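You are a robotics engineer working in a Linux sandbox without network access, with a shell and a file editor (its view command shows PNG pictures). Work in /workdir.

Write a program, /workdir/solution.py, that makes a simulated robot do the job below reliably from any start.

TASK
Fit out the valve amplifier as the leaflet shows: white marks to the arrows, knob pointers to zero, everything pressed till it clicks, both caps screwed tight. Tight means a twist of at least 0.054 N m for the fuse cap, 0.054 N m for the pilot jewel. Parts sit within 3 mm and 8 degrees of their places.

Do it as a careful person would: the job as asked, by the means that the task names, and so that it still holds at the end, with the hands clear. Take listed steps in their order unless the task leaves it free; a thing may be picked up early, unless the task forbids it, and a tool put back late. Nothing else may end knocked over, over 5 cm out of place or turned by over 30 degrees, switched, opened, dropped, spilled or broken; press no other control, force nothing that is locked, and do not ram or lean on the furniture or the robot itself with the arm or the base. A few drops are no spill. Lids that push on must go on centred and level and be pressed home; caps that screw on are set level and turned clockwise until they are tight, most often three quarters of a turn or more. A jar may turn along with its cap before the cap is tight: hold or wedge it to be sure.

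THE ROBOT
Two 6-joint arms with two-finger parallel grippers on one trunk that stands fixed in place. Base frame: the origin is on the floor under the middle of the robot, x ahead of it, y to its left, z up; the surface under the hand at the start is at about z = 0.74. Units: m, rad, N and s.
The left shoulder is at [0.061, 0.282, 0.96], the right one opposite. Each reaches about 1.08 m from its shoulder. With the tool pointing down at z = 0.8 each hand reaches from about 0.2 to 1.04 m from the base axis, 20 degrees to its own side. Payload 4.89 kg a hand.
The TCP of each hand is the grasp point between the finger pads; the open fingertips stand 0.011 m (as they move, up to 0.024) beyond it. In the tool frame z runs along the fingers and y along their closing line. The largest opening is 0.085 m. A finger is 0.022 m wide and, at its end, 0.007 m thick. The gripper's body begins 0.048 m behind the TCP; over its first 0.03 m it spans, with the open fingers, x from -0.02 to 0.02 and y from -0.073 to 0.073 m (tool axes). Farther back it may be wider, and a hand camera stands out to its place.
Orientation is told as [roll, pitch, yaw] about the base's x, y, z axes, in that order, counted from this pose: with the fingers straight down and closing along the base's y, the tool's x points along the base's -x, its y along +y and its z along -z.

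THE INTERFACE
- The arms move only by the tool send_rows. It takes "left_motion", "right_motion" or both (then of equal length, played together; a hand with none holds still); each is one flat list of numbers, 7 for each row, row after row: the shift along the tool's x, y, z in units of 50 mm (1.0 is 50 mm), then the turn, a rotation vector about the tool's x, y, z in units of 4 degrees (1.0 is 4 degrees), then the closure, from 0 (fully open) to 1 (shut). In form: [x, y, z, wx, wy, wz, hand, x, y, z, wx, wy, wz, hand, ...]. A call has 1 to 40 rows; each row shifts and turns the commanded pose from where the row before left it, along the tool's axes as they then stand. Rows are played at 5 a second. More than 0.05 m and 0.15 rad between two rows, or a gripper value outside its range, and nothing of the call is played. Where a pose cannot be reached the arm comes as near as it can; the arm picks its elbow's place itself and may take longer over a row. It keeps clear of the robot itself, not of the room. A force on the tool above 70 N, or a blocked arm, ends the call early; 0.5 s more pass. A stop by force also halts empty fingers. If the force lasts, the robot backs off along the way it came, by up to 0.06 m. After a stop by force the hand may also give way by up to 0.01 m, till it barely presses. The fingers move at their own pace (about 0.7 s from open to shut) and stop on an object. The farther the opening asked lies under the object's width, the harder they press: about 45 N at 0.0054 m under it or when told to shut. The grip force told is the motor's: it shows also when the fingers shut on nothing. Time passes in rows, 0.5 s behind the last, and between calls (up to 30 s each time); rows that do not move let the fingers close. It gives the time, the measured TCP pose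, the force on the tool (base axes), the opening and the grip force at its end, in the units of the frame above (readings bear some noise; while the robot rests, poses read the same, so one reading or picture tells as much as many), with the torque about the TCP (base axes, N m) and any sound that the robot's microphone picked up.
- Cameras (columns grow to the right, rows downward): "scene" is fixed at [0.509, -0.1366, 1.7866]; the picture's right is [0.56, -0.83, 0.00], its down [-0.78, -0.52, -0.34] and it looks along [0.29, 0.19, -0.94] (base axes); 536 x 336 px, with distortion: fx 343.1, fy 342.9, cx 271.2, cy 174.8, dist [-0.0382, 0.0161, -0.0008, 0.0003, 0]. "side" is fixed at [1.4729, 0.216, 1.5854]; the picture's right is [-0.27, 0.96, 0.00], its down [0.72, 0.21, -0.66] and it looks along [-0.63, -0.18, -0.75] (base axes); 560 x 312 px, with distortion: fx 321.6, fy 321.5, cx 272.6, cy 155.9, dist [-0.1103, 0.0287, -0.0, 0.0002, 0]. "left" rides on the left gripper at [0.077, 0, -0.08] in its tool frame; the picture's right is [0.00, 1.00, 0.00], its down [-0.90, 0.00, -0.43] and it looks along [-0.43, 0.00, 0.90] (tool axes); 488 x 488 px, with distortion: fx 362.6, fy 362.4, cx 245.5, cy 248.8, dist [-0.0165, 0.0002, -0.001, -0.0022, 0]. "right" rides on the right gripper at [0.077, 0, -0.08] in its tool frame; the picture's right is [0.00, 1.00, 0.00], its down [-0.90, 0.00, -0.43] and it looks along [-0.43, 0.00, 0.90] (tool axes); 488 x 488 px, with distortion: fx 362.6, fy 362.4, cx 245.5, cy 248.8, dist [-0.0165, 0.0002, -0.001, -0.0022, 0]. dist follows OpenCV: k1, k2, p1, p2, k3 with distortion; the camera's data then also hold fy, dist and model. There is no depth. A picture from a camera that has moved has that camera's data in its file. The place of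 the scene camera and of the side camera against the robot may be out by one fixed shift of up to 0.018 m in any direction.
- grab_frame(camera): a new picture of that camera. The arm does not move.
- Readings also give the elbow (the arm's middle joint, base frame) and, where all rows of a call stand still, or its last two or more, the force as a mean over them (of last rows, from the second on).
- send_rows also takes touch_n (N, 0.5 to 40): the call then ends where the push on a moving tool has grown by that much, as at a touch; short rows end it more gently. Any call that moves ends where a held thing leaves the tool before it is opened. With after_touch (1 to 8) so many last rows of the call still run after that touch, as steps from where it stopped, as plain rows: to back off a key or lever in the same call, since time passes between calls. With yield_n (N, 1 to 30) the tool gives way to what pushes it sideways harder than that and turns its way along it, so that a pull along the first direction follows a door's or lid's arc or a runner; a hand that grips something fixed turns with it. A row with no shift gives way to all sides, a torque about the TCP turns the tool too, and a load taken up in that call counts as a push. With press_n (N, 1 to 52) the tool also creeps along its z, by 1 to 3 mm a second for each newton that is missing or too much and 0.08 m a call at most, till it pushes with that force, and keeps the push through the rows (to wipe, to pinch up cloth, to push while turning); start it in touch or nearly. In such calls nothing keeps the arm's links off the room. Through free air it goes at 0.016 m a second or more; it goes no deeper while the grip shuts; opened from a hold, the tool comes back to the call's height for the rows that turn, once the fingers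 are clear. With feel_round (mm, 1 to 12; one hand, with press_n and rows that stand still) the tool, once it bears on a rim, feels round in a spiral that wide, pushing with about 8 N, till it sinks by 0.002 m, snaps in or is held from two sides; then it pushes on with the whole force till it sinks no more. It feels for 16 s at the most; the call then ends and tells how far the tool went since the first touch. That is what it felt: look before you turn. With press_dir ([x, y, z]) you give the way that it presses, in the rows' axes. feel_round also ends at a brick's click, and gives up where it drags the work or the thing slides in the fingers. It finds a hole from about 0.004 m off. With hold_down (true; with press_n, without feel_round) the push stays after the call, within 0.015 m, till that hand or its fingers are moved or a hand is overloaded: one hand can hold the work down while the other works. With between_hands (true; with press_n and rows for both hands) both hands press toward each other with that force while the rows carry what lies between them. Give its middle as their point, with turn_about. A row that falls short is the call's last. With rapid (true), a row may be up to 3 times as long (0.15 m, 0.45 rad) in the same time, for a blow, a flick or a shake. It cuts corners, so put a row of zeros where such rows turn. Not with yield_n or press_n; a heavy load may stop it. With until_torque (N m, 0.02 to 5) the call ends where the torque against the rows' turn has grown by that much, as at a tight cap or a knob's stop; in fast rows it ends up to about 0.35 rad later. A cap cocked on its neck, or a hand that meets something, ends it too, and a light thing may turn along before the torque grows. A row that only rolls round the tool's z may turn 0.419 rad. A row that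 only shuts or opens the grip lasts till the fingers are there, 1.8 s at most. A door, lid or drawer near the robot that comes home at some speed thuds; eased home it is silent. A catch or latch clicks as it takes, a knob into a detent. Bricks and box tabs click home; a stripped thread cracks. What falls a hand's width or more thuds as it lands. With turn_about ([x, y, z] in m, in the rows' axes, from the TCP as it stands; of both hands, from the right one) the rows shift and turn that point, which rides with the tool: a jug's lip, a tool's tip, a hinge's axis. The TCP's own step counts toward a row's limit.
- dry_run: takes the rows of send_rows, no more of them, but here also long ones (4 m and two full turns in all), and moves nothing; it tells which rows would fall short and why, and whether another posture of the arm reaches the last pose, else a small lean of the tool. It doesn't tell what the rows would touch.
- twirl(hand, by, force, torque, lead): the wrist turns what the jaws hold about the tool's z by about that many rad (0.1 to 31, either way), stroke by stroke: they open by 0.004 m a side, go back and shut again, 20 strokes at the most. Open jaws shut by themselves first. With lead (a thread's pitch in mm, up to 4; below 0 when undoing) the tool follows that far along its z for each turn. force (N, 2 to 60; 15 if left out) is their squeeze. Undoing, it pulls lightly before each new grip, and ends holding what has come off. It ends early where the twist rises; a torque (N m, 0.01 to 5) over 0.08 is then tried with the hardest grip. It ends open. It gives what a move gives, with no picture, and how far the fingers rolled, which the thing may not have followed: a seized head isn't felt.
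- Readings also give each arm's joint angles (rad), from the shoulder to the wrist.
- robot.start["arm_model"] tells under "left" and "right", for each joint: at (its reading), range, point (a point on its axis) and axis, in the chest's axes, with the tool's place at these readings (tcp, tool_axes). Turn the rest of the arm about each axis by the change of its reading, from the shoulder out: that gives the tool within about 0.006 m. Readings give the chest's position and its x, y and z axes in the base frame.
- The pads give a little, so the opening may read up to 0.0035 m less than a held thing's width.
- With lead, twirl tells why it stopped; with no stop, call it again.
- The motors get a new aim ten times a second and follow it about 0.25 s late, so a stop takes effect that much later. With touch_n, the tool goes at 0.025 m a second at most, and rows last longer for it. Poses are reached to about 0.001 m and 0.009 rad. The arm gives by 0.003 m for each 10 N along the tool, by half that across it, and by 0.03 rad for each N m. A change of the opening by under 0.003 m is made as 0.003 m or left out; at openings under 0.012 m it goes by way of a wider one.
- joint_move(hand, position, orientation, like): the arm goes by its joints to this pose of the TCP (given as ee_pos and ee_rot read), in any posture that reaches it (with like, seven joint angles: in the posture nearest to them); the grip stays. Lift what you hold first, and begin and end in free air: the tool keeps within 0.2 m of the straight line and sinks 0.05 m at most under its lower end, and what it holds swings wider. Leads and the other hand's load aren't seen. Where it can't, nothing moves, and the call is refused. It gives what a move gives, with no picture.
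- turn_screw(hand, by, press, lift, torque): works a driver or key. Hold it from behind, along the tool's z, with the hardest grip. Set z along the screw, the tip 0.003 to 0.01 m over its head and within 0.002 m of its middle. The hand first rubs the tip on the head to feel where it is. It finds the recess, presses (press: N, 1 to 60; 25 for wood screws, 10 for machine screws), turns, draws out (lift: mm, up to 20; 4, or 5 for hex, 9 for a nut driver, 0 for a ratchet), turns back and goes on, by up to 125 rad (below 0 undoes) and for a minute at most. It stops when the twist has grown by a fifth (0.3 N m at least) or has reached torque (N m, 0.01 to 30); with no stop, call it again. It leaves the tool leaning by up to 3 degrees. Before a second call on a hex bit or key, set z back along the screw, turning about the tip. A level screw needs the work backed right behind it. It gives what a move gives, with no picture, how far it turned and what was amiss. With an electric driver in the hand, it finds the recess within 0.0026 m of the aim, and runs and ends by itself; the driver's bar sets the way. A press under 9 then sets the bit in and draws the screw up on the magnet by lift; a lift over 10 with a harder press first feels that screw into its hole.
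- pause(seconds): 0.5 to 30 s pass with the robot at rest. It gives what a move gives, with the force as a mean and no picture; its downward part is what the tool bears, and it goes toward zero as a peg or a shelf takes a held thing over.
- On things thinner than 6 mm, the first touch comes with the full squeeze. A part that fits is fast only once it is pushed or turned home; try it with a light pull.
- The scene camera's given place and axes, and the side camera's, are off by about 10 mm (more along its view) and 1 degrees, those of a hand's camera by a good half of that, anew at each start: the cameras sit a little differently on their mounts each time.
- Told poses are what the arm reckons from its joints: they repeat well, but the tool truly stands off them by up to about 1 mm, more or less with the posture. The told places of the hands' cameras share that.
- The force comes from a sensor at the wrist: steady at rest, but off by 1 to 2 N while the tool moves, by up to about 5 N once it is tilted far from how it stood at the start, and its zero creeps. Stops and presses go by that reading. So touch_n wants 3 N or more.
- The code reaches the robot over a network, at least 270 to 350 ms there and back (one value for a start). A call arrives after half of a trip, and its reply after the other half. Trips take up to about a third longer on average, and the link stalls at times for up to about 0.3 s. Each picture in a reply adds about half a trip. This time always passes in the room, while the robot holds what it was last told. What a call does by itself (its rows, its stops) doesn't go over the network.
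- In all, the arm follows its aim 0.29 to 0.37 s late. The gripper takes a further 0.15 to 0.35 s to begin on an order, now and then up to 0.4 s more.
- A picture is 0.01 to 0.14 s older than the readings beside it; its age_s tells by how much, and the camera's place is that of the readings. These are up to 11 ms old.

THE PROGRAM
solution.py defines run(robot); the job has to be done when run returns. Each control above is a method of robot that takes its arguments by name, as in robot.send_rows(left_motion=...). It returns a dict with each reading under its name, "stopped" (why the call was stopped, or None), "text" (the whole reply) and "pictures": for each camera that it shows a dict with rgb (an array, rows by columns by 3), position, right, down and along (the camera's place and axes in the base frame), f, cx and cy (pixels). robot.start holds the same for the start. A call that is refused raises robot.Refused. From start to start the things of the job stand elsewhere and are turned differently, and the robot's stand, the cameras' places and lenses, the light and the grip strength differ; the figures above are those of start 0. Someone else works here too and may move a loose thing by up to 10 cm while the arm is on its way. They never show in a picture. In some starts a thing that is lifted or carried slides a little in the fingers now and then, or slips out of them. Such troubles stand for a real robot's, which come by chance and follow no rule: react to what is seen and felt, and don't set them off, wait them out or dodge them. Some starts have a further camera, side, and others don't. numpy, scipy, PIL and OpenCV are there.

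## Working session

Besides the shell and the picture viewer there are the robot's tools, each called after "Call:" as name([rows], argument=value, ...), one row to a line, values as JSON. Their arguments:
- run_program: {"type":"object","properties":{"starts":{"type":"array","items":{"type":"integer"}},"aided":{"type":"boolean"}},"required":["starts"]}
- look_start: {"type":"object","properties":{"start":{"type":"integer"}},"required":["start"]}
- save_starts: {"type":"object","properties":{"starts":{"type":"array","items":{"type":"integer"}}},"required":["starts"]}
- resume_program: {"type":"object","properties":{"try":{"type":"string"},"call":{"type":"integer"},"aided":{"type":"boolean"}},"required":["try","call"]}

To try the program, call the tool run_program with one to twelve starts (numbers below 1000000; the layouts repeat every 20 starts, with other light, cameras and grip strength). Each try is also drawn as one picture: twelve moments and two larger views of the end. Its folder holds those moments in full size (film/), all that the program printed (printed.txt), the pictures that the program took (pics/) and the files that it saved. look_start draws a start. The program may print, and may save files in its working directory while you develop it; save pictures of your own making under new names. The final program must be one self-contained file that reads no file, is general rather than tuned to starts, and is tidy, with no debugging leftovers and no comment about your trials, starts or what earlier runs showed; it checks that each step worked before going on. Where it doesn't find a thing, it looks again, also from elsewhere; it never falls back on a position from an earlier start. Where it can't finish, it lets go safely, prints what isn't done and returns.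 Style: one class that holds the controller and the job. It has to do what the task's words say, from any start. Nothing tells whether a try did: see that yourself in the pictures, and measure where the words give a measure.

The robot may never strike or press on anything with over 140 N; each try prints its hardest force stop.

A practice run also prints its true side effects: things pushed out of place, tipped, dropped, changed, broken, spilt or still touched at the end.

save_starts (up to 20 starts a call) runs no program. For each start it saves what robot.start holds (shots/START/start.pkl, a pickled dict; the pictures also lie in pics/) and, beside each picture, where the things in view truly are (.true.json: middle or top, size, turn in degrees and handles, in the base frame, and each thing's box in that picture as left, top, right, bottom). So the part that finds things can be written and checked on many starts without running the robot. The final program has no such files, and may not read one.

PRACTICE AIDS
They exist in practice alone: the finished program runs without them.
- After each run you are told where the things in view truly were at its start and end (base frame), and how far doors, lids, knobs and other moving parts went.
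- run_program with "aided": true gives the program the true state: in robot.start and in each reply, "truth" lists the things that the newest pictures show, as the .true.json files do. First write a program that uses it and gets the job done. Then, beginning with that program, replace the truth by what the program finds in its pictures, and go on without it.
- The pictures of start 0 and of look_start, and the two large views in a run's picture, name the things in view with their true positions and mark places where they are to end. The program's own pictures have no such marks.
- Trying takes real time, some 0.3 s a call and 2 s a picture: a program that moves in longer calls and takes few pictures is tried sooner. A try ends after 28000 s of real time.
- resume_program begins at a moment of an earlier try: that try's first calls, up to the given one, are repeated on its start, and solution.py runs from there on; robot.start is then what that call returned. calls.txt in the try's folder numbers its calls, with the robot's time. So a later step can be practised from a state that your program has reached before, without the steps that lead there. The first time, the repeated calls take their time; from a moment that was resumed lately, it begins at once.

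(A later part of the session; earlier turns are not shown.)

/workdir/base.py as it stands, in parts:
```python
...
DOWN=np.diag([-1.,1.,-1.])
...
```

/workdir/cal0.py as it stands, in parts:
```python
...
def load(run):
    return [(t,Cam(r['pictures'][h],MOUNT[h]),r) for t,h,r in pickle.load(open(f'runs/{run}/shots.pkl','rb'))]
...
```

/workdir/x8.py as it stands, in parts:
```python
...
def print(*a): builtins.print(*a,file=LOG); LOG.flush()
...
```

```bash
cd /workdir && ls && cat base.py && cat x7.py
```

```text
ba.pkl
ba0.py
ba1.py
base.py
cal0.py
geo.py
kin.py
lg.py
lg.sh
mm.py
mont.py
pics
rel.py
runs
shots
solution.py
start0
starts_key.py
sv.py
v
x1.py
x2.py
x3.py
x3_old.py
x4.py
x5.py
x6.py
x7.py
x8.py
import numpy as np, cv2, pickle, time
from scipy.spatial.transform import Rotation as Rot
DOWN=np.diag([-1.,1.,-1.])
np.set_printoptions(precision=4,suppress=True,linewidth=200)
def ori(roll=0,pitch=0,yaw=0): return Rot.from_euler('xyz',[roll,pitch,yaw],degrees=True).as_matrix()@DOWN
class B:
    def __init__(s,robot):
        s.r=robot; s.last=robot.start; s.grip={'left':0.,'right':0.}; s.shots=[]
        s.cmd={h:s.pose(h) for h in ('left','right')}
    def pose(s,h):
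        return np.array(s.last[h+'_ee_pos']),Rot.from_euler('xyz',s.last[h+'_ee_rot']).as_matrix()@DOWN
    def base(s,h): return s.cmd[h]
    def dn(s,h): return [float(x) for x in s.pose(h)[1].T@np.array([0,0,-1.])]
    def rows(s,h,p,R,step=0.04,g=None,frm=None):
        p0,R0=frm if frm is not None else s.base(h)
        p=np.array(p,float)
        rv=Rot.from_matrix(R0.T@R).as_rotvec()
        n=max(1,int(np.ceil(max(np.linalg.norm(p-p0)/step,np.linalg.norm(rv)/0.14))))
        out=[];Rc=R0
        for i in range(n):
            out.append(list(Rc.T@(p-p0)/n/0.05)+list(np.degrees(rv/n)/4)+[s.grip[h] if g is None else g])
            Rc=Rc@Rot.from_rotvec(rv/n).as_matrix()
        return out
    def send(s,h,rows,**k):
        for i in range(0,len(rows),40):
            s.last=s.r.send_rows(**{h+'_motion':[float(x) for r in rows[i:i+40] for x in r]},**k)
            s.grip[h]=rows[i:i+40][-1][6]
            p,R=s.cmd[h]
            for r in rows[i:i+40]:
                p=p+R@np.array(r[:3])*0.05; R=R@Rot.from_rotvec(np.radians(np.array(r[3:6])*4)).as_matrix()
            s.cmd[h]=(p,R)
            if s.last['stopped'] or 'press_n' in k or 'yield_n' in k or 'out of reach' in s.last['text']: s.cmd[h]=s.pose(h)
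            if s.last['stopped']: print('STOP',s.last['stopped']); break
        return s.last
    def go(s,h,p,R,step=0.04,g=None,**k):
        return s.send(h,s.rows(h,p,R,step,g),**k)
    def shot(s,h,tag=''):
        r=s.r.grab_frame(camera=h)
        if h+'_ee_pos' in r: s.last=r
        s.shots.append((tag,h,{k:v for k,v in r.items()}))
        return r['pictures'][h]
    def save(s,n='shots.pkl'): pickle.dump(s.shots,open(n,'wb'))
    def st(s,h,tag=''):
        r=s.last
        snd=[l for l in r['text'].split('\n') if not l.startswith(('left_','right_','chest','clock','left joints','right joints'))]
        print(f"{tag:12s} t={r['clock']:.1f} p={np.round(np.array(r[h+'_ee_pos'])*1000,1)} r={np.round(np.degrees(r[h+'_ee_rot']),1)} F={r[h+'_wrist_force']} T={r[h+'_torque']} w={r[h+'_width']} gf={r[h+'_finger_force']} {snd}")
    def still(s,h,n=1,g=None,**k):
        return s.send(h,[[0]*6+[s.grip[h] if g is None else g]]*n,**k)
    def rel(s,h,d,n=1,rot=(0,0,0),g=None,**k):
        R=s.cmd[h][1]
        return s.send(h,[list(R.T@np.array(d,float)/n/0.05)+[x/4/n for x in rot]+[s.grip[h] if g is None else g]]*n,**k)
    def truth(s,name=''):
        r=s.r.grab_frame(camera='scene')
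        for t in r['truth']:
            if name in t['name']: print('   ',t['name'],t['centre'],t['yaw'],t['tilt'],t['foot_top_z'],{k:v for k,v in t.items() if k not in('name','centre','yaw','tilt','foot_top_z','box')})
def G(w): return float(np.clip(1-w/0.085,0,1))
def goto(b,h,p,R,g=None,step=0.04):
    for i in range(3):
        b.go(h,p,R,step,g)
        P,Q=b.pose(h)
        if b.last['stopped'] or 'out of reach' in b.last['text']: b.st(h,'!!!'); return
        if np.linalg.norm(P-p)<0.0012 and np.linalg.norm(Rot.from_matrix(Q.T@R).as_rotvec())<0.008: return
        print('   resync',(P-p)*1000); b.cmd[h]=(P,Q)
def tr(b,*names):
    r=b.r.grab_frame(camera='scene')
    print('    TRUE',' | '.join(f"{t['name'][:7]} {np.round(np.array(t['centre'])*1000).astype(int)} {t['yaw']:.0f} {t['tilt']}" for t in r['truth'] if any(n in t['name'] for n in names)))
LOG=open('log.txt','w')
import builtins
def print(*a): builtins.print(*a,file=LOG); LOG.flush()
def near(r,name,p):
    c=[t for t in r.get('truth',[]) if name in t['name']]
    c=[t for t in c if np.linalg.norm(np.array(t['centre'][:2])-p[:2])<0.13]
    return min(c,key=lambda t:np.linalg.norm(np.array(t['centre'])-p)) if c else None
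def pic(b,h,name,tag,p,held=False):
    b.shot(h,name+' '+tag); r=b.shots[-1][2]; r['state']={k:v for k,v in b.last.items() if k not in('pictures','truth')}
    t=near(r,name,np.array(p))
    P,R=b.pose(h)
    if t: print('   TRUE',name,tag,np.array(t['centre'])*1000,t['yaw'],t['tilt'],'rel',np.round((np.array(t['centre'])-P)*1000,1) if held else '','w',b.last[h+'_width'])
    return t
def part(b,h,name,src,yaw,w,tilt,dst,dz,force,lift,via=None):
    src=np.array(src); R=ori(0,-tilt,yaw); hi=max(src[2]+0.1,0.95 if src[0]>0.8 else 0)
    if name=='shield': hi=0.97
    b.go(h,[min(src[0],0.86)-0.03,src[1],max(hi,b.pose(h)[0][2])],R,0.048,G(w+0.014))
    for k in range(3):
        for dy in (-35,35):
            Rv=ori(0,-tilt,dy); b.go(h,src+[0,0,0.075]-Rot.from_euler('z',dy,degrees=True).apply([0.025,0,0]),Rv,0.048); pic(b,h,name,f'look{dy}',src)
        b.go(h,src+[0,0,0.05],R); t=pic(b,h,name,'above',src)
        if t is None or np.linalg.norm(np.array(t['centre'][:2])-src[:2])<0.003: break
        print('EVENT moved',name,src,t); src[:2]=t['centre'][:2]
    b.go(h,src,R,0.01,touch_n=5); t=pic(b,h,name,'at',src)
    if b.last['stopped'] or t and np.linalg.norm(np.array(t['centre'][:2])-src[:2])>0.003: print('EVENT moved late',name,t); b.go(h,src+[0,0,0.1],R); return
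    b.still(h,1,g=1); b.st(h,name+' grip'); pic(b,h,name,'grip',src,True)
    def ok(tag):
        b.st(h,tag); pic(b,h,name,tag,b.pose(h)[0],True)
        if b.last[h+'_width']<w-0.004 or b.last['stopped']:
            print('EVENT lost',name,tag); b.last=b.r.pause(seconds=2); b.st(h,'after'); b.shot('scene',name+' lost'); print([t for t in b.shots[-1][2]['truth'] if name in t['name']])
            b.still(h,1,g=0); b.go(h,[0.8,b.pose(h)[0][1],1.0],ori()); b.shot(h,name+' lost'); return False
        return True
    b.rel(h,[0,0,0.03],2)
    if not ok('up30'): return
    z=src[2]+dz
    b.go(h,[min(src[0],0.87) if name!='shield' else src[0],src[1],src[2]+lift],R)
    if not ok('lift'): return
    R=ori(0,-tilt,0)
    if via: b.go(h,via,R)
    if not b.last['stopped']: b.go(h,[dst[0]-0.05*(tilt>0 and name!='shield'),dst[1],max(z+0.045,src[2]+lift if name=='shield' else 0.88)],R)
    if not ok('carried'): return
    goto(b,h,[dst[0],dst[1],z+{'shield':0.09}.get(name,0.022 if tilt else 0.006)],R)
    if not ok('over'): return
    b.rel(h,[0,0,-0.1 if name=='shield' else -0.03],20,touch_n=3); b.st(h,'touch')
    for f in force:
        b.still(h,8,press_n=f,press_dir=b.dn(h)); b.st(h,f'press{f}')
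        if 'snap' in b.last['text'] or 'click' in b.last['text']: break
    pic(b,h,name,'pressed',b.pose(h)[0],True)
    if force==(4,):
        for k in range(3):
            b.last=b.r.twirl(hand=h,by=8,force=15,torque=0.07,lead=1.5); b.st(h,'twirl'); b.cmd[h]=b.pose(h)
            if 'twist' in b.last['text']: break
        b.grip[h]=G(w+0.01)
    else:
        b.still(h,4,press_n=1,press_dir=b.dn(h)); b.st(h,'eased')
        b.still(h,1,g=G(w+0.008))
    b.rel(h,[0,0,0.04],2); b.st(h,'up'); b.cmd[h]=b.pose(h); pic(b,h,name,'done',b.pose(h)[0])
    b.rel(h,[-0.05*(tilt>0),0,0.04],2)
def run(robot):
    b=B(robot); h='left'; F=(8,22,28)
    for hh,sg in (('left',1),('right',-1)): b.go(hh,[0.7,0.33*sg,1.03],ori(),0.048)
    try:
        for a in [('power',(0.925,0.265,0.841),15,0.036,30,(0.918,-0.05),0.047,F,0.16,(0.85,0.12,0.995)),
              ('power',(0.925,0.335,0.841),1,0.036,30,(0.918,0.012),0.047,F,0.16,(0.85,0.12,0.995)),
              ('rect',(0.925,0.405,0.83),15,0.041,28,(0.918,0.075),0.047,F,0.16,(0.85,0.12,0.985)),
              ('input',(0.84,0.335,0.808),-6,0.034,25,(0.838,-0.13),0.047,F,0.10,(0.80,0.2,0.93)),
              ('can',(0.84,0.265,0.82),-11,0.034,15,(0.838,0.11),0.047,F,0.10),
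              ('can',(0.84,0.405,0.82),-22,0.034,15,(0.838,0.17),0.047,F,0.10)]: part(b,h,*a)
        b.go(h,[0.7,0.33,1.0],ori()); h='right'
        for y,yaw,d in ((-0.225,-5,0.05),(-0.295,-23,-0.01),(-0.365,-23,-0.07)):
            part(b,h,'preamp',(0.925,y,0.824),yaw,0.029,12,(0.838,d),0.047,F,0.11,(0.79,-0.2,0.95))
        for y,d in ((-0.225,0.05),(-0.295,-0.01),(-0.365,-0.07)):
            part(b,h,'shield',(0.84,y,0.83),0,0.036,15,(0.838,d),0.048,F,0.15)
        b.go(h,[0.7,-0.33,1.0],ori()); h='left'
        part(b,h,'bulb',(0.758,0.265,0.790),0,0.011,0,(0.77,0.12),0.8085-0.749,(4,8,14,20),0.09)
        part(b,h,'mains',(0.758,0.335,0.795),0,0.0063,0,(0.77,0.17),0.813-0.749,(4,8,14),0.09)
        part(b,h,'jewel',(0.69,0.30,0.777),0,0.022,0,(0.77,0.12),0.828-0.749,(4,),0.10)
        part(b,h,'fuse cap',(0.69,0.37,0.780),0,0.019,0,(0.77,0.17),0.835-0.749,(4,),0.10)
        b.go(h,[0.7,0.33,1.0],ori()); h='right'
        for src,yaw,d in (((0.76,-0.365,0.779),25,0.06),((0.76,-0.225,0.779),8,0.0),((0.69,-0.26,0.779),-15,-0.06),((0.76,-0.295,0.779),0,-0.12)):
            part(b,h,'knob',src,yaw,0.022,0,(0.77,d),0.8115-0.749,(4,8,22),0.09)
        b.go(h,[0.75,-0.02,0.97],ori()); b.shot(h,'end')
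        b.go(h,[0.7,-0.33,1.0],ori())
    finally: b.save()
```

```bash
cd /workdir && cat x6.py && cat ba1.py && cat cal0.py && cat kin.py && cat mm.py
```

```text
def run(robot):
    b=B(robot)
    def view(h,tag,target,dist,roll,pitch,yaw):
        R=ori(roll,pitch,yaw)
        al=R@np.array([-0.431,0,0.902]); cam=np.array(target)-al*dist
        p=cam-R@np.array([0.077,0,-0.08])
        at(h,tag,p,R)
    def at(h,tag,p,R):
        b.go(h,p,R,0.048); b.st(h,tag)
        b.shot(h,tag); b.shots[-1][2]['state']={k:v for k,v in b.last.items() if k not in('pictures','truth')}
    for h,sg in (('left',1),('right',-1)):
        b.go(h,[0.7,0.33*sg,1.05],ori())
    b.shots.append(('scene','scene',robot.grab_frame(camera='scene')))
    for h,sg in (('left',1),('right',-1)):
        c=np.array([0.815,0.02+0.03*sg,0.80])
        at(h,'high',c+[-0.05,0,0.22],ori())
        for y in (0,100*sg,0,-100*sg):
            at(h,f'cal{y}',c+[0,0,0.12],ori(0,0,y))
        b.go(h,c+[0,0,0.12],ori())
        view(h,'calp',c,0.22,0,-30,0)
        view(h,'calr',c,0.22,25,0,0)
        view(h,'calr',c,0.22,-25,0,0)
        y0=0.02+0.315*sg
        b.go(h,[0.76,y0,0.97],ori())
        for x,dy,yaw in ((0.72,0,0),(0.80,0.03,-30),(0.80,-0.03,30),(0.86,0,0)):
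            at(h,'survey',[x,y0+dy,0.97],ori(0,0,yaw))
        b.go(h,[0.7,0.33*sg,1.0],ori())
    b.save()
import pickle,cv2,numpy as np,sys
from geo import *
from scipy.optimize import least_squares
from scipy.spatial.transform import Rotation as Rot
from scipy.spatial import cKDTree
from scipy import ndimage as ndi
np.set_printoptions(precision=4,suppress=True,linewidth=200)
S=pickle.load(open(sys.argv[1],'rb'))
P=[r['pictures'][h] for t,h,r in S]; H=[0 if h=='left' else 1 for t,h,r in S]
def dots(rgb,s=1.3):
    g=np.log(rgb.astype(float).mean(2)+20)
    g=rgb.astype(float).mean(2)
    L=ndi.gaussian_laplace(g,s)*s*s
    a=ndi.gaussian_filter(g,s,order=(2,0));b=ndi.gaussian_filter(g,s,order=(0,2));c=ndi.gaussian_filter(g,s,order=(1,1))
    e=((a+b)/2-np.sqrt((a-b)**2/4+c*c))*s*s
    m=(L==ndi.maximum_filter(L,3))&(e>2.5)&(e>0.18*L)
    m[:3]=m[-3:]=0;m[:,:3]=m[:,-3:]=0
    v,u=np.nonzero(m)
    du=(L[v,u-1]-L[v,u+1])/2/(L[v,u-1]+L[v,u+1]-2*L[v,u]);dv=(L[v-1,u]-L[v+1,u])/2/(L[v-1,u]+L[v+1,u]-2*L[v,u])
    return np.c_[u+du,v+dv]
D=[dots(p['rgb']) for p in P]
sock=[(0.8374,0.0493+0.056*k) for k in (2,1,0,-1,-2,-3)]+[(0.912,0.0718-0.0585*k) for k in range(3)]
dial=[(0.7741,0.0586-0.0575*k) for k in range(4)]
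def model(g):
    zs,rp,zp,rd=g[:4]; c=g[4:].reshape(-1,2)
    a=np.radians(22.5+45*np.arange(8)); b=np.radians(150-30*np.arange(11))
    return np.array([[x+rp*np.cos(t),y+rp*np.sin(t),zs] for x,y in c[:9] for t in a]+[[x+rd*np.cos(t),y+rd*np.sin(t),zp] for x,y in c[9:] for t in b])
def proj(p,X,m,k=(0,0,0),e=np.zeros(6)):
    R=np.array([p['right'],p['down'],p['along']]).T; U,_,V=np.linalg.svd(R);R=U@V
    o=p['position']+R@(m[:3]+e[:3]); R=R@Rot.from_rotvec(m[3:]+e[3:]).as_matrix()
    K=np.array([[p['f']+k[0],0,p['cx']+k[1]],[0,p['fy']+k[0],p['cy']+k[2]],[0,0,1]])
    return cv2.projectPoints((X-o)@R,np.zeros(3),np.zeros(3),K,np.array(p['dist']))[0][:,0]
g=np.r_[0.82,0.0087,0.805,0.018,np.ravel(sock+dial)]
X=model(g)
# per-view shift search
M=[]
for i,p in enumerate(P):
    uv=proj(p,X,np.zeros(6)); T=cKDTree(D[i]); best=[]
    ok=(uv>5).all(1)&(uv<483).all(1)
    G=np.array([(a,b) for a in range(-30,31) for b in range(-30,31)])
    d=T.query((uv[ok][None]+G[:,None]).reshape(-1,2))[0].reshape(len(G),-1)
    sc=np.exp(-d*d/8).sum(1); sh=G[sc.argmax()]
    d,j=T.query(uv+sh); k=np.nonzero(d<3.5)[0]; M.append((k,D[i][j[k]]))
x=np.r_[g,np.zeros(12),np.zeros(6)]; n=len(g)
for it in range(6):
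    free=it>=5 and len(sys.argv)>2
    def res(x):
        X=model(x[:n]); 
        return np.concatenate([(proj(p,X[k],x[n+6*h:n+6*h+6],x[n+12+3*h:n+15+3*h]*free)-uv).ravel() for p,h,(k,uv) in zip(P,H,M)]+[x[-6:]*0.01])
    r=least_squares(res,x,loss='soft_l1',f_scale=0.4,x_scale='jac');x=r.x
    X=model(x[:n]);M=[]
    for i,(p,h) in enumerate(zip(P,H)):
        d,j=cKDTree(D[i]).query(proj(p,X,x[n+6*h:n+6*h+6],x[n+12+3*h:n+15+3*h]*free));k=np.nonzero(d<(3 if it<3 else 2))[0];M.append((k,D[i][j[k]]))
    print(it,sum(len(k) for k,_ in M),np.sqrt(np.mean(r.fun**2)))
print(x[:4]*1000);print(x[4:n].reshape(-1,2)*1000);print(x[n:n+12].reshape(2,6)*[1000,1000,1000,57.3,57.3,57.3]);print(x[-6:])
for i,(p,h,(k,uv)) in enumerate(zip(P,H,M)):
    f=lambda e:(proj(p,X[k],x[n+6*h:n+6*h+6],x[n+12+3*h:n+15+3*h]*free,e)-uv).ravel()
    r=least_squares(f,np.zeros(6),loss='soft_l1',f_scale=0.3,x_scale=0.001)
    r2=least_squares(lambda t:(proj(p,X[k]+t,x[n+6*h:n+6*h+6],x[n+12+3*h:n+15+3*h]*free)-uv).ravel(),np.zeros(3),loss='soft_l1',f_scale=0.3,x_scale=0.001)
    print(i,len(k),'%.2f %.2f %.2f'%(np.sqrt(np.mean(f(np.zeros(6))**2)),np.sqrt(np.mean(r2.fun**2)),np.sqrt(np.mean(r.fun**2))),r2.x*1000,r.x*[1000,1000,1000,57.3,57.3,57.3])
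pickle.dump((x,n),open('ba.pkl','wb'))
import pickle,cv2,numpy as np
from scipy.spatial.transform import Rotation as Rot
np.set_printoptions(precision=4,suppress=True,linewidth=200)
MOUNT={'left':np.r_[np.array([0.0641,-5.3798,-4.9455])/1000,np.radians([0.0863,-0.3969,-0.1917])],'right':np.r_[np.array([1.1343,-1.984,-5.6384])/1000,np.radians([-0.3582,-0.3998,0.3574])]}
class Cam:
    def __init__(s,p,m):
        R=np.array([p['right'],p['down'],p['along']]).T; U,_,V=np.linalg.svd(R);R=U@V
        s.o=p['position']+R@m[:3]; s.R=R@Rot.from_rotvec(m[3:]).as_matrix(); s.rgb=p['rgb']
        s.K=np.array([[p['f'],0,p['cx']],[0,p['fy'],p['cy']],[0,0,1]]); s.d=np.array(p['dist'])
    def proj(s,X):
        X=np.asarray(X,float); c=(X-s.o)@s.R; x=c[...,0]/c[...,2];y=c[...,1]/c[...,2];r=x*x+y*y;k=s.d
        f=1+k[0]*r+k[1]*r*r
        return np.stack([s.K[0,0]*(x*f+2*k[2]*x*y+k[3]*(r+2*x*x))+s.K[0,2],s.K[1,1]*(y*f+k[2]*(r+2*y*y)+2*k[3]*x*y)+s.K[1,2]],-1)
    def samp(s,X):
        uv=s.proj(X).astype(np.float32); return cv2.remap(s.rgb,uv[...,0],uv[...,1],cv2.INTER_CUBIC)
def load(run):
    return [(t,Cam(r['pictures'][h],MOUNT[h]),r) for t,h,r in pickle.load(open(f'runs/{run}/shots.pkl','rb'))]
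def plan(c,x,y,z,half,ppm=8,grid=5):
    t=(np.arange(-half*ppm,half*ppm)+0.5)/ppm/1000
    X=np.stack(np.broadcast_arrays(x-t[:,None],y-t[None],z),-1); im=c.samp(X).copy()
    for k in range(-(half//grid)*grid,half+1,grid):
        p=int((k+half)*ppm)
        for k2 in range(-(half//grid)*grid,half+1,grid): cv2.circle(im,(p,int((k2+half)*ppm)),1,(255,0,255) if k or k2 else (0,255,0),-1)
    return im
def elev(c,x,y,z0,z1,half,ppm=8,grid=5):
    d=np.array([x,y])-c.o[:2]; d/=np.linalg.norm(d); side=np.array([d[1],-d[0],0])
    t=(np.arange(-half*ppm,half*ppm)+0.5)/ppm/1000; zz=z1-(np.arange(int(round((z1-z0)*1000*ppm)))+0.5)/ppm/1000
    X=np.array([x,y,0])+t[None,:,None]*side+zz[:,None,None]*np.array([0,0,1]); im=c.samp(X).copy()
    for z in range(int(np.ceil(z0*1000/grid))*grid,int(z1*1000)+1,grid):
        v=int((z1*1000-z)*ppm)
        if z%10==0: cv2.putText(im,str(z),(0,v+4),0,0.4,(255,0,255),1)
        for k in range(-(half//grid)*grid,half+1,grid): cv2.circle(im,(int((k+half)*ppm),v),1,(255,0,255) if k else (0,255,0),-1)
    return im
def row(ims):
    H=max(i.shape[0] for i in ims); return np.hstack([np.pad(i,((0,H-i.shape[0]),(0,0),(0,0))) for i in ims])
def col(ims):
    W=max(i.shape[1] for i in ims); return np.vstack([np.pad(i,((0,0),(0,W-i.shape[1]),(0,0))) for i in ims])
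def show(im,n='a'): cv2.imwrite(f'v/{n}.png',im[...,::-1])
import numpy as np,pickle
from scipy.spatial.transform import Rotation as Rot
from scipy.optimize import least_squares
from base import ori
M=pickle.load(open('shots/0/start.pkl','rb'))['arm_model']
def fk(h,q):
    m=M[h];R=np.eye(3);t=np.zeros(3)
    for a,p,q0,qi in zip(m['axis'],m['point'],m['at'],q):
        Ri=Rot.from_rotvec(np.array(a)*(qi-q0)).as_matrix(); p=np.array(p)
        t=t+R@(p-Ri@p);R=R@Ri
    return R@m['tcp']+t+[0,0,0.96],R@np.array(m['tool_axes']).T
def ik(h,p,R):
    m=M[h];idx=[0,1,3,4,5,6];rg=np.array(m['range'])[idx]
    def f(x):
        q=np.zeros(7);q[idx]=x;P,Q=fk(h,q)
        return np.r_[P-p,0.3*Rot.from_matrix(Q@R.T).as_rotvec()]
    r=least_squares(f,np.array(m['at'])[idx],bounds=rg.T)
    return r.x,np.linalg.norm(r.fun)
if __name__=='__main__':
    for h,p,yaws in [('left',(0.918,-0.05,0.92),(0,-20,20)),('left',(0.918,0.012,0.92),(0,-20)),('left',(0.918,0.075,0.92),(0,-20)),('left',(0.84,0.075,1.0),(0,)),('left',(0.838,-0.13,0.87),(0,-20)),('left',(0.78,-0.05,0.93),(0,)),('right',(0.838,0.05,0.9),(0,20)),('right',(0.838,0.05,0.97),(0,20)),('right',(0.77,0.06,0.88),(0,))]:
        for yaw in yaws:
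            print(h,p,yaw,' '.join('%d:%.2f%s'%(t,(r:=ik(h,np.array(p),ori(0,-t,yaw)))[0][2],'!' if r[1]>1e-3 else '') for t in (0,5,10,15,20,25,30,35)))
import pickle,cv2,numpy as np,sys
run=sys.argv[1]; starts=sys.argv[2].split(','); idx=[int(i) for i in sys.argv[3].split(',')]; nc=int(sys.argv[4])
ims=[]
for s in starts:
    S=pickle.load(open(f'runs/{run}_start{s}/shots.pkl','rb'))
    for i in idx:
        t,h,r=S[i]; im=np.ascontiguousarray(r['pictures'][h]['rgb'][::-1,::-1]); cv2.putText(im,f's{s} {i} {t}',(5,480),0,0.6,(255,0,255),2); ims.append(im)
while len(ims)%nc: ims.append(ims[0]*0)
cv2.imwrite('v/a.png',np.vstack([np.hstack(ims[i:i+nc]) for i in range(0,len(ims),nc)])[...,::-1])
```

View /workdir/start0/pics/000_scene.png

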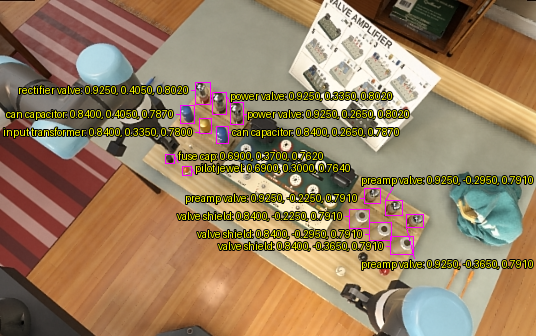

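```bash
cd /workdir && python mm.py 010 1,2,3 1,2,6,10 4 && python - <<'E'
import pickle
S=pickle.load(open('runs/010_start1/shots.pkl','rb'))
for i,(t,h,r) in enumerate(S): print(i,t,h,r.get('state',{}).get(h+'_ee_pos'),r.get('state',{}).get(h+'_ee_rot'))
print(S[1][2].keys()); print(S[1][2]['pictures']['left'].keys()); print(S[1][2]['text'])
print(S[10][2]['truth'][:3])
s=pickle.load(open('shots/0/start.pkl','rb'));print(s.keys()); print(s['arm_model']['left'])
E
```

```text
0 scene scene None None
1 high left [0.7651, 0.0508, 1.0201] [0.0, -0.002, 0.0]
2 cal0 left [0.815, 0.0506, 0.9202] [0.0, -0.002, 0.0]
3 cal100 left [0.815, 0.0505, 0.9205] [0.0, 0.0, 1.744]
4 cal0 left [0.8148, 0.0504, 0.9206] [-0.002, -0.002, -0.002]
5 cal-100 left [0.815, 0.05, 0.9209] [-0.002, -0.002, -1.747]
6 calp left [0.7404, 0.0499, 0.8943] [0.0, -0.524, 0.002]
7 calr left [0.7971, -0.0001, 0.9069] [0.434, -0.002, 0.002]
8 calr left [0.7966, 0.0998, 0.9079] [-0.435, -0.001, 0.0]
9 survey left [0.7197, 0.3352, 0.9703] [-0.003, -0.004, 0.004]
10 survey left [0.7998, 0.3651, 0.9701] [0.002, 0.002, -0.52]
11 survey left [0.8, 0.305, 0.9705] [0.003, 0.0, 0.523]
12 survey left [0.86, 0.3351, 0.9709] [0.0, 0.002, -0.002]
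13 high right [0.7652, -0.0094, 1.0202] [-0.004, 0.0, 0.0]
14 cal0 right [0.8159, -0.0102, 0.9205] [0.0, 0.002, 0.0]
15 cal-100 right [0.8157, -0.0104, 0.9199] [-0.002, 0.0, -1.747]
16 cal0 right [0.8157, -0.0103, 0.9199] [0.0, -0.002, -0.002]
17 cal100 right [0.8157, -0.0104, 0.9201] [0.002, -0.002, 1.747]
18 calp right [0.7406, -0.0101, 0.8939] [0.0, -0.522, 0.004]
19 calr right [0.7976, -0.0597, 0.9077] [0.434, -0.007, -0.003]
20 calr right [0.7972, 0.0268, 0.9079] [-0.316, -0.003, 0.0]
21 survey right [0.7201, -0.2951, 0.9706] [-0.004, 0.0, 0.002]
22 survey right [0.8002, -0.2651, 0.9705] [-0.004, 0.004, -0.522]
23 survey right [0.8001, -0.3251, 0.9705] [0.002, 0.002, 0.525]
24 survey right [0.8595, -0.2953, 0.9704] [-0.009, 0.002, 0.003]
dict_keys(['stopped', 'text', 'taken', 'truth', 'pictures', 'state'])
dict_keys(['position', 'right', 'down', 'along', 'f', 'cx', 'cy', 'fy', 'dist', 'model', 'age_s', 'rgb'])
taken
[{'name': 'mains fuse', 'centre': [0.758, 0.335, 0.765], 'size': [0.006, 0.006, 0.032], 'yaw': -90.0, 'tilt': 0, 'foot_top_z': [0.749, 0.781]}, {'name': 'rectifier valve', 'centre': [0.925, 0.405, 0.802], 'size': [0.042, 0.041, 0.101], 'yaw': -75.0, 'tilt': 0, 'foot_top_z': [0.752, 0.853]}, {'name': 'power valve', 'centre': [0.925, 0.265, 0.802], 'size': [0.037, 0.036, 0.101], 'yaw': -75.0, 'tilt': 0, 'foot_top_z': [0.752, 0.853]}]
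dict_keys(['stopped', 'text', 'clock', 'left_ee_pos', 'left_ee_rot', 'left_wrist_force', 'left_torque', 'left_width', 'left_finger_force', 'left_joint angles', 'left_elbow', 'right_ee_pos', 'right_ee_rot', 'right_wrist_force', 'right_torque', 'right_width', 'right_finger_force', 'right_joint angles', 'right_elbow', 'chest position', 'chest axes', 'pictures', 'arm_model'])
{'at': [-0.00873, 0.29217, 0.0, 1.51285, 1.80537, 1.57045, -0.00942], 'range': [[-2.96706, 2.96706], [-1.65806, 1.95477], [0.0, 0.0], [0.03491, 2.86234], [-1.15192, 4.76475], [-2.96706, 2.96706], [-3.05433, 3.05433]], 'point': [[0.06, 0.42, 0.0], [0.0612, 0.282, 0.0], [0.0612, 0.282, 0.0], [0.1825, 0.4141, 0.407], [0.5638, 0.4174, 0.316], [0.5649, 0.2904, 0.316], [0.6649, 0.2913, 0.216]], 'axis': [[0.0, 0.0, -1.0], [-0.0088, 1.0, 0.0], [0.0, 0.0, 0.0], [-0.0088, 1.0, 0.0], [0.0088, -1.0, 0.0], [1.0, 0.0088, 0.0004], [-0.0004, 0.0003, 1.0]], 'slides': [False, False, False, False, False, False, False], 'tcp': [0.665, 0.2912, 0.074], 'tool_axes': [[-1.0, 0.0006, -0.0004], [0.0006, 1.0, -0.0003], [0.0004, -0.0003, -1.0]]}
```

View /workdir/v/a.png

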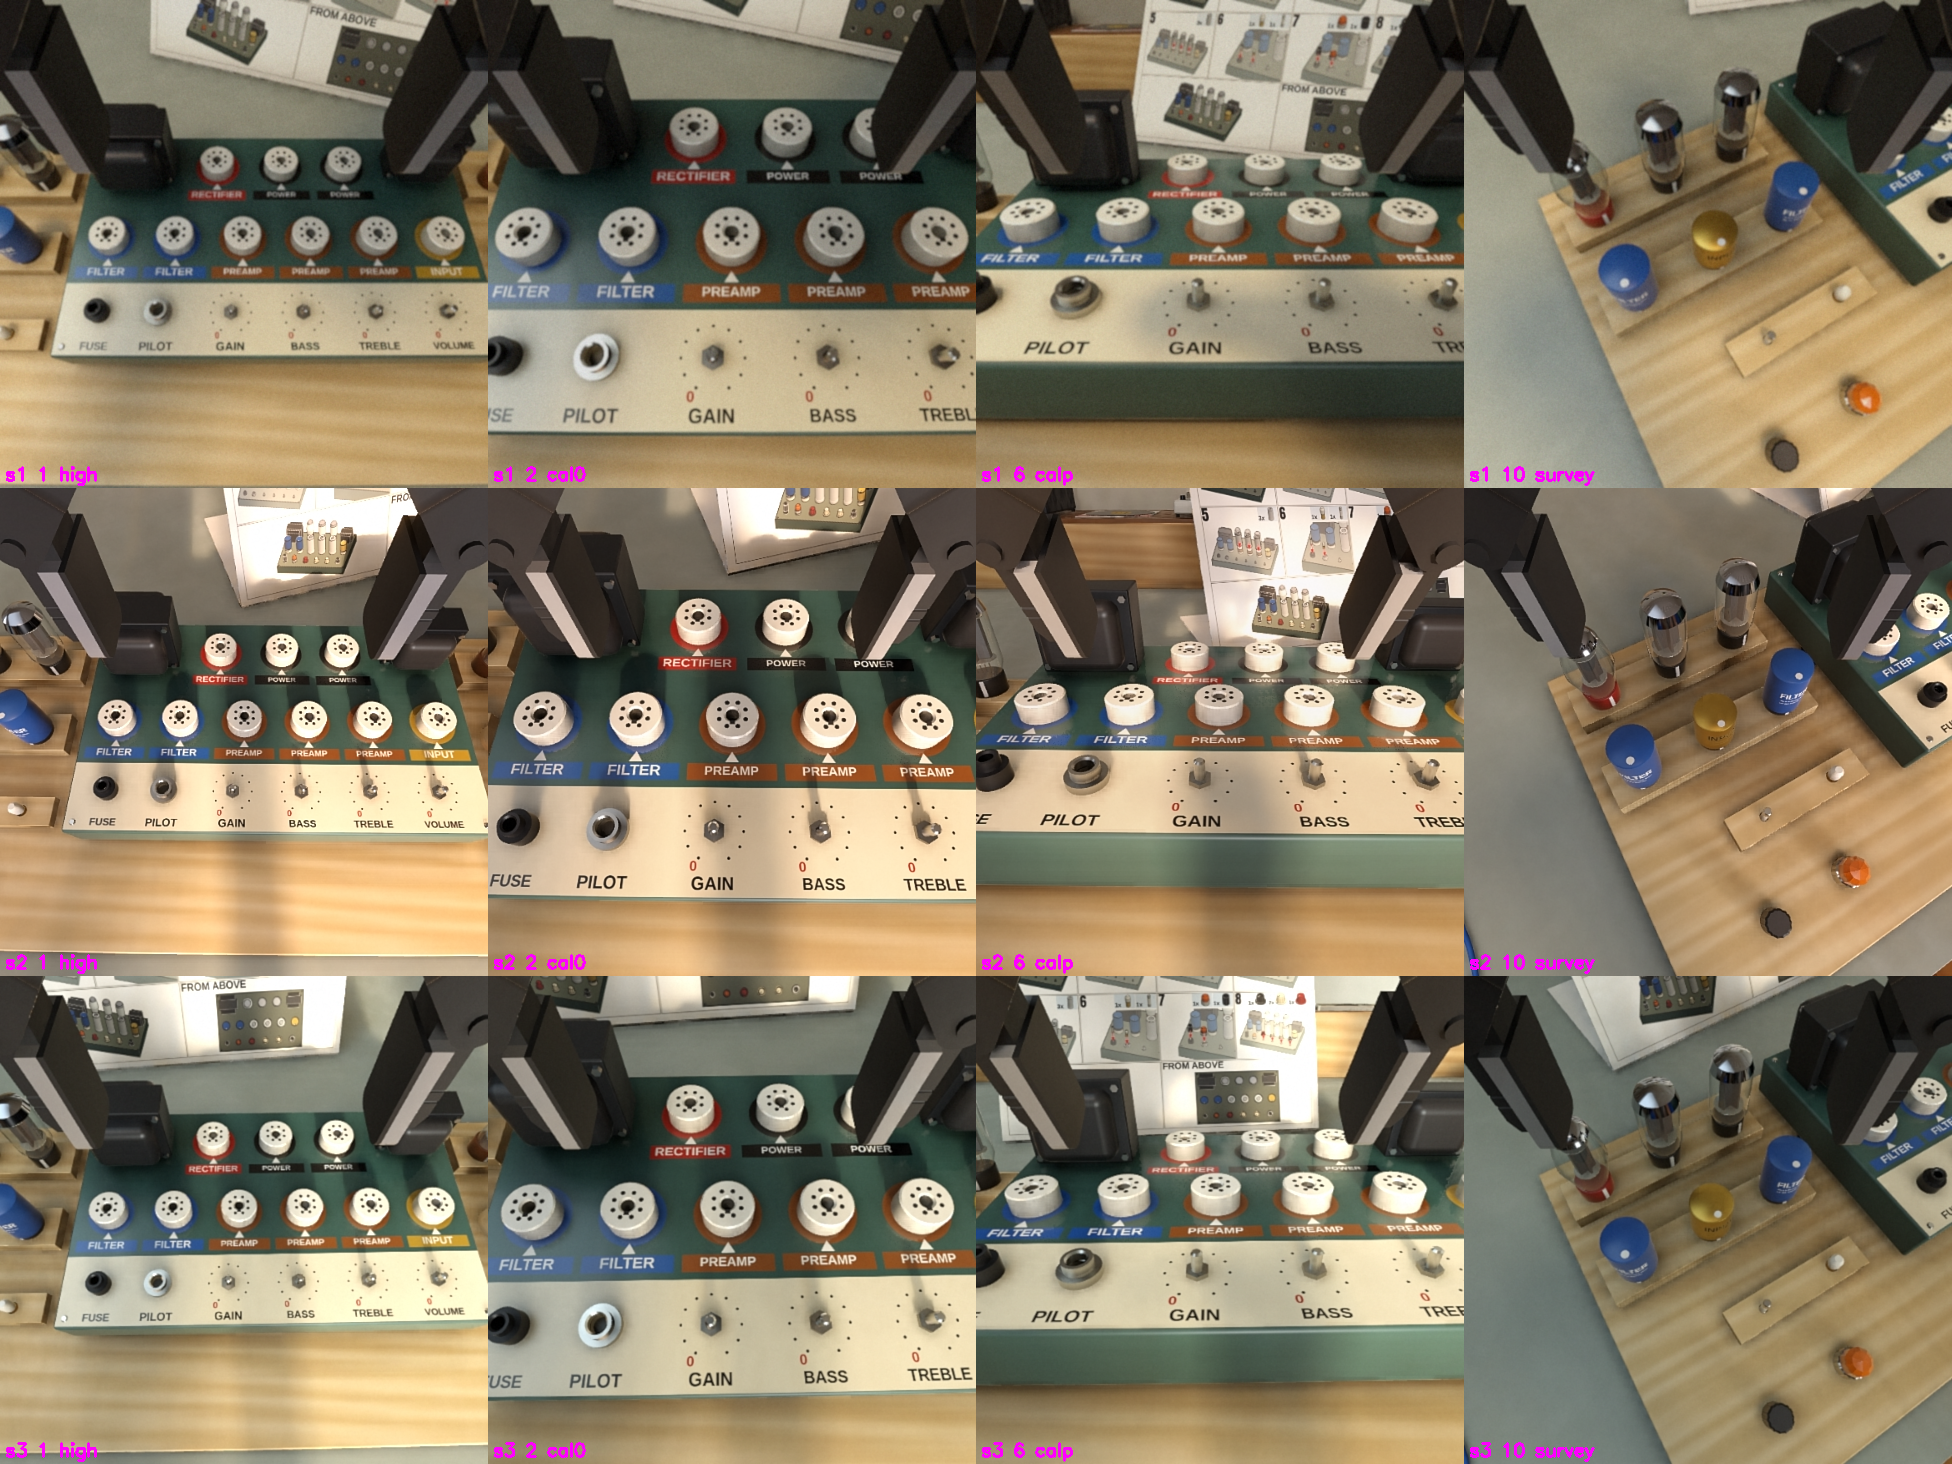

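```bash
mkdir -p /workdir/src && cd /workdir && cat > src/a_head.py <<'E'
"""Fit out the valve amplifier as its leaflet shows.

Lengths are in mm and angles in degrees; only the calls to the robot use m and rad.
"""
from types import SimpleNamespace as Record

import cv2
import numpy as np
from scipy import ndimage
from scipy.optimize import least_squares
from scipy.spatial import cKDTree
from scipy.spatial.transform import Rotation

UP = np.array([0.0, 0.0, 1.0])
TABLE = 740.0

# The robot's hand, in its tool frame.
HANDS = {"left": 1, "right": -1}
FINGERS_DOWN = np.diag([-1.0, 1.0, -1.0])
CAMERA_AT = np.array([77.0, 0.0, -80.0])
FULL_OPENING = 85.0
FINGERTIP = 24.0

# The amplifier, in a frame on its panel: x to the rear, y to the left, z up.
PANEL_HEIGHT = 49.5
SOCKET_TOP = 14.0
SOCKETS = [(0, y) for y in range(150, -151, -60)] + [(80, 55), (80, -8), (80, -70)]
SHAFTS = [(-68, y) for y in range(40, -141, -60)]
E
cat > t0.py <<'E'
import pickle,cv2,numpy as np,sys
from scipy.optimize import least_squares
from scipy.spatial.transform import Rotation as Rot
S=pickle.load(open('runs/010_start1/shots.pkl','rb'))
p=S[3][2]['pictures']['left']
for k,v in p.items():
    if k!='rgb': print(k,repr(v))
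from base import DOWN
st=S[3][2]['state']; R=Rot.from_euler('xyz',st['left_ee_rot']).as_matrix()@DOWN
print(R.T@(np.array(p['position'])-st['left_ee_pos']), R.T@np.array([p['right'],p['down'],p['along']]).T)
import json,glob
for s in range(20):
    t=json.load(open(glob.glob(f'shots/{s}/pics/*scene*.true.json')[0]))
    t=t if isinstance(t,list) else t.get('things',t)
    print(s,len(t),hash(str(sorted((x['name'],x['centre'],x['yaw']) for x in t)))%10000, list(pickle.load(open(f'shots/{s}/start.pkl','rb'))['pictures']))
E
python t0.py
```

```text
position array([ 0.8275, -0.0244,  1.0002])
right array([-9.851e-01, -1.716e-01,  3.000e-04])
down array([-0.1549,  0.8901,  0.4286])
along array([-0.0737,  0.4222, -0.9035])
f 362.6
cx 245.5
cy 248.8
fy 362.4
dist array([-0.0165,  0.0002, -0.001 , -0.0022,  0.    ])
model 'radial'
age_s 0.028
[ 0.0759  0.0006 -0.0797] [[-0.0007 -0.9035 -0.4286]
 [ 0.9999 -0.0008 -0.0002]
 [-0.0003 -0.4286  0.9035]]
0 16 4823 ['scene', 'right', 'left', 'side']
1 16 4823 ['scene', 'right', 'left', 'side']
2 16 4823 ['scene', 'right', 'left', 'side']
3 16 4823 ['scene', 'right', 'left', 'side']
4 16 4823 ['scene', 'right', 'left', 'side']
5 16 4823 ['scene', 'right', 'left', 'side']
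6 16 4823 ['scene', 'right', 'left', 'side']
7 16 4823 ['scene', 'right', 'left', 'side']
8 16 4823 ['scene', 'right', 'left', 'side']
9 16 4823 ['scene', 'right', 'left', 'side']
10 16 412 ['scene', 'right', 'left', 'side']
11 16 4823 ['scene', 'right', 'left', 'side']
12 16 4823 ['scene', 'right', 'left', 'side']
13 16 4823 ['scene', 'right', 'left', 'side']
14 16 4823 ['scene', 'right', 'left', 'side']
15 16 4823 ['scene', 'right', 'left', 'side']
16 16 4823 ['scene', 'right', 'left', 'side']
17 16 412 ['scene', 'right', 'left', 'side']
18 16 4823 ['scene', 'right', 'left', 'side']
19 16 4823 ['scene', 'right', 'left', 'side']
```

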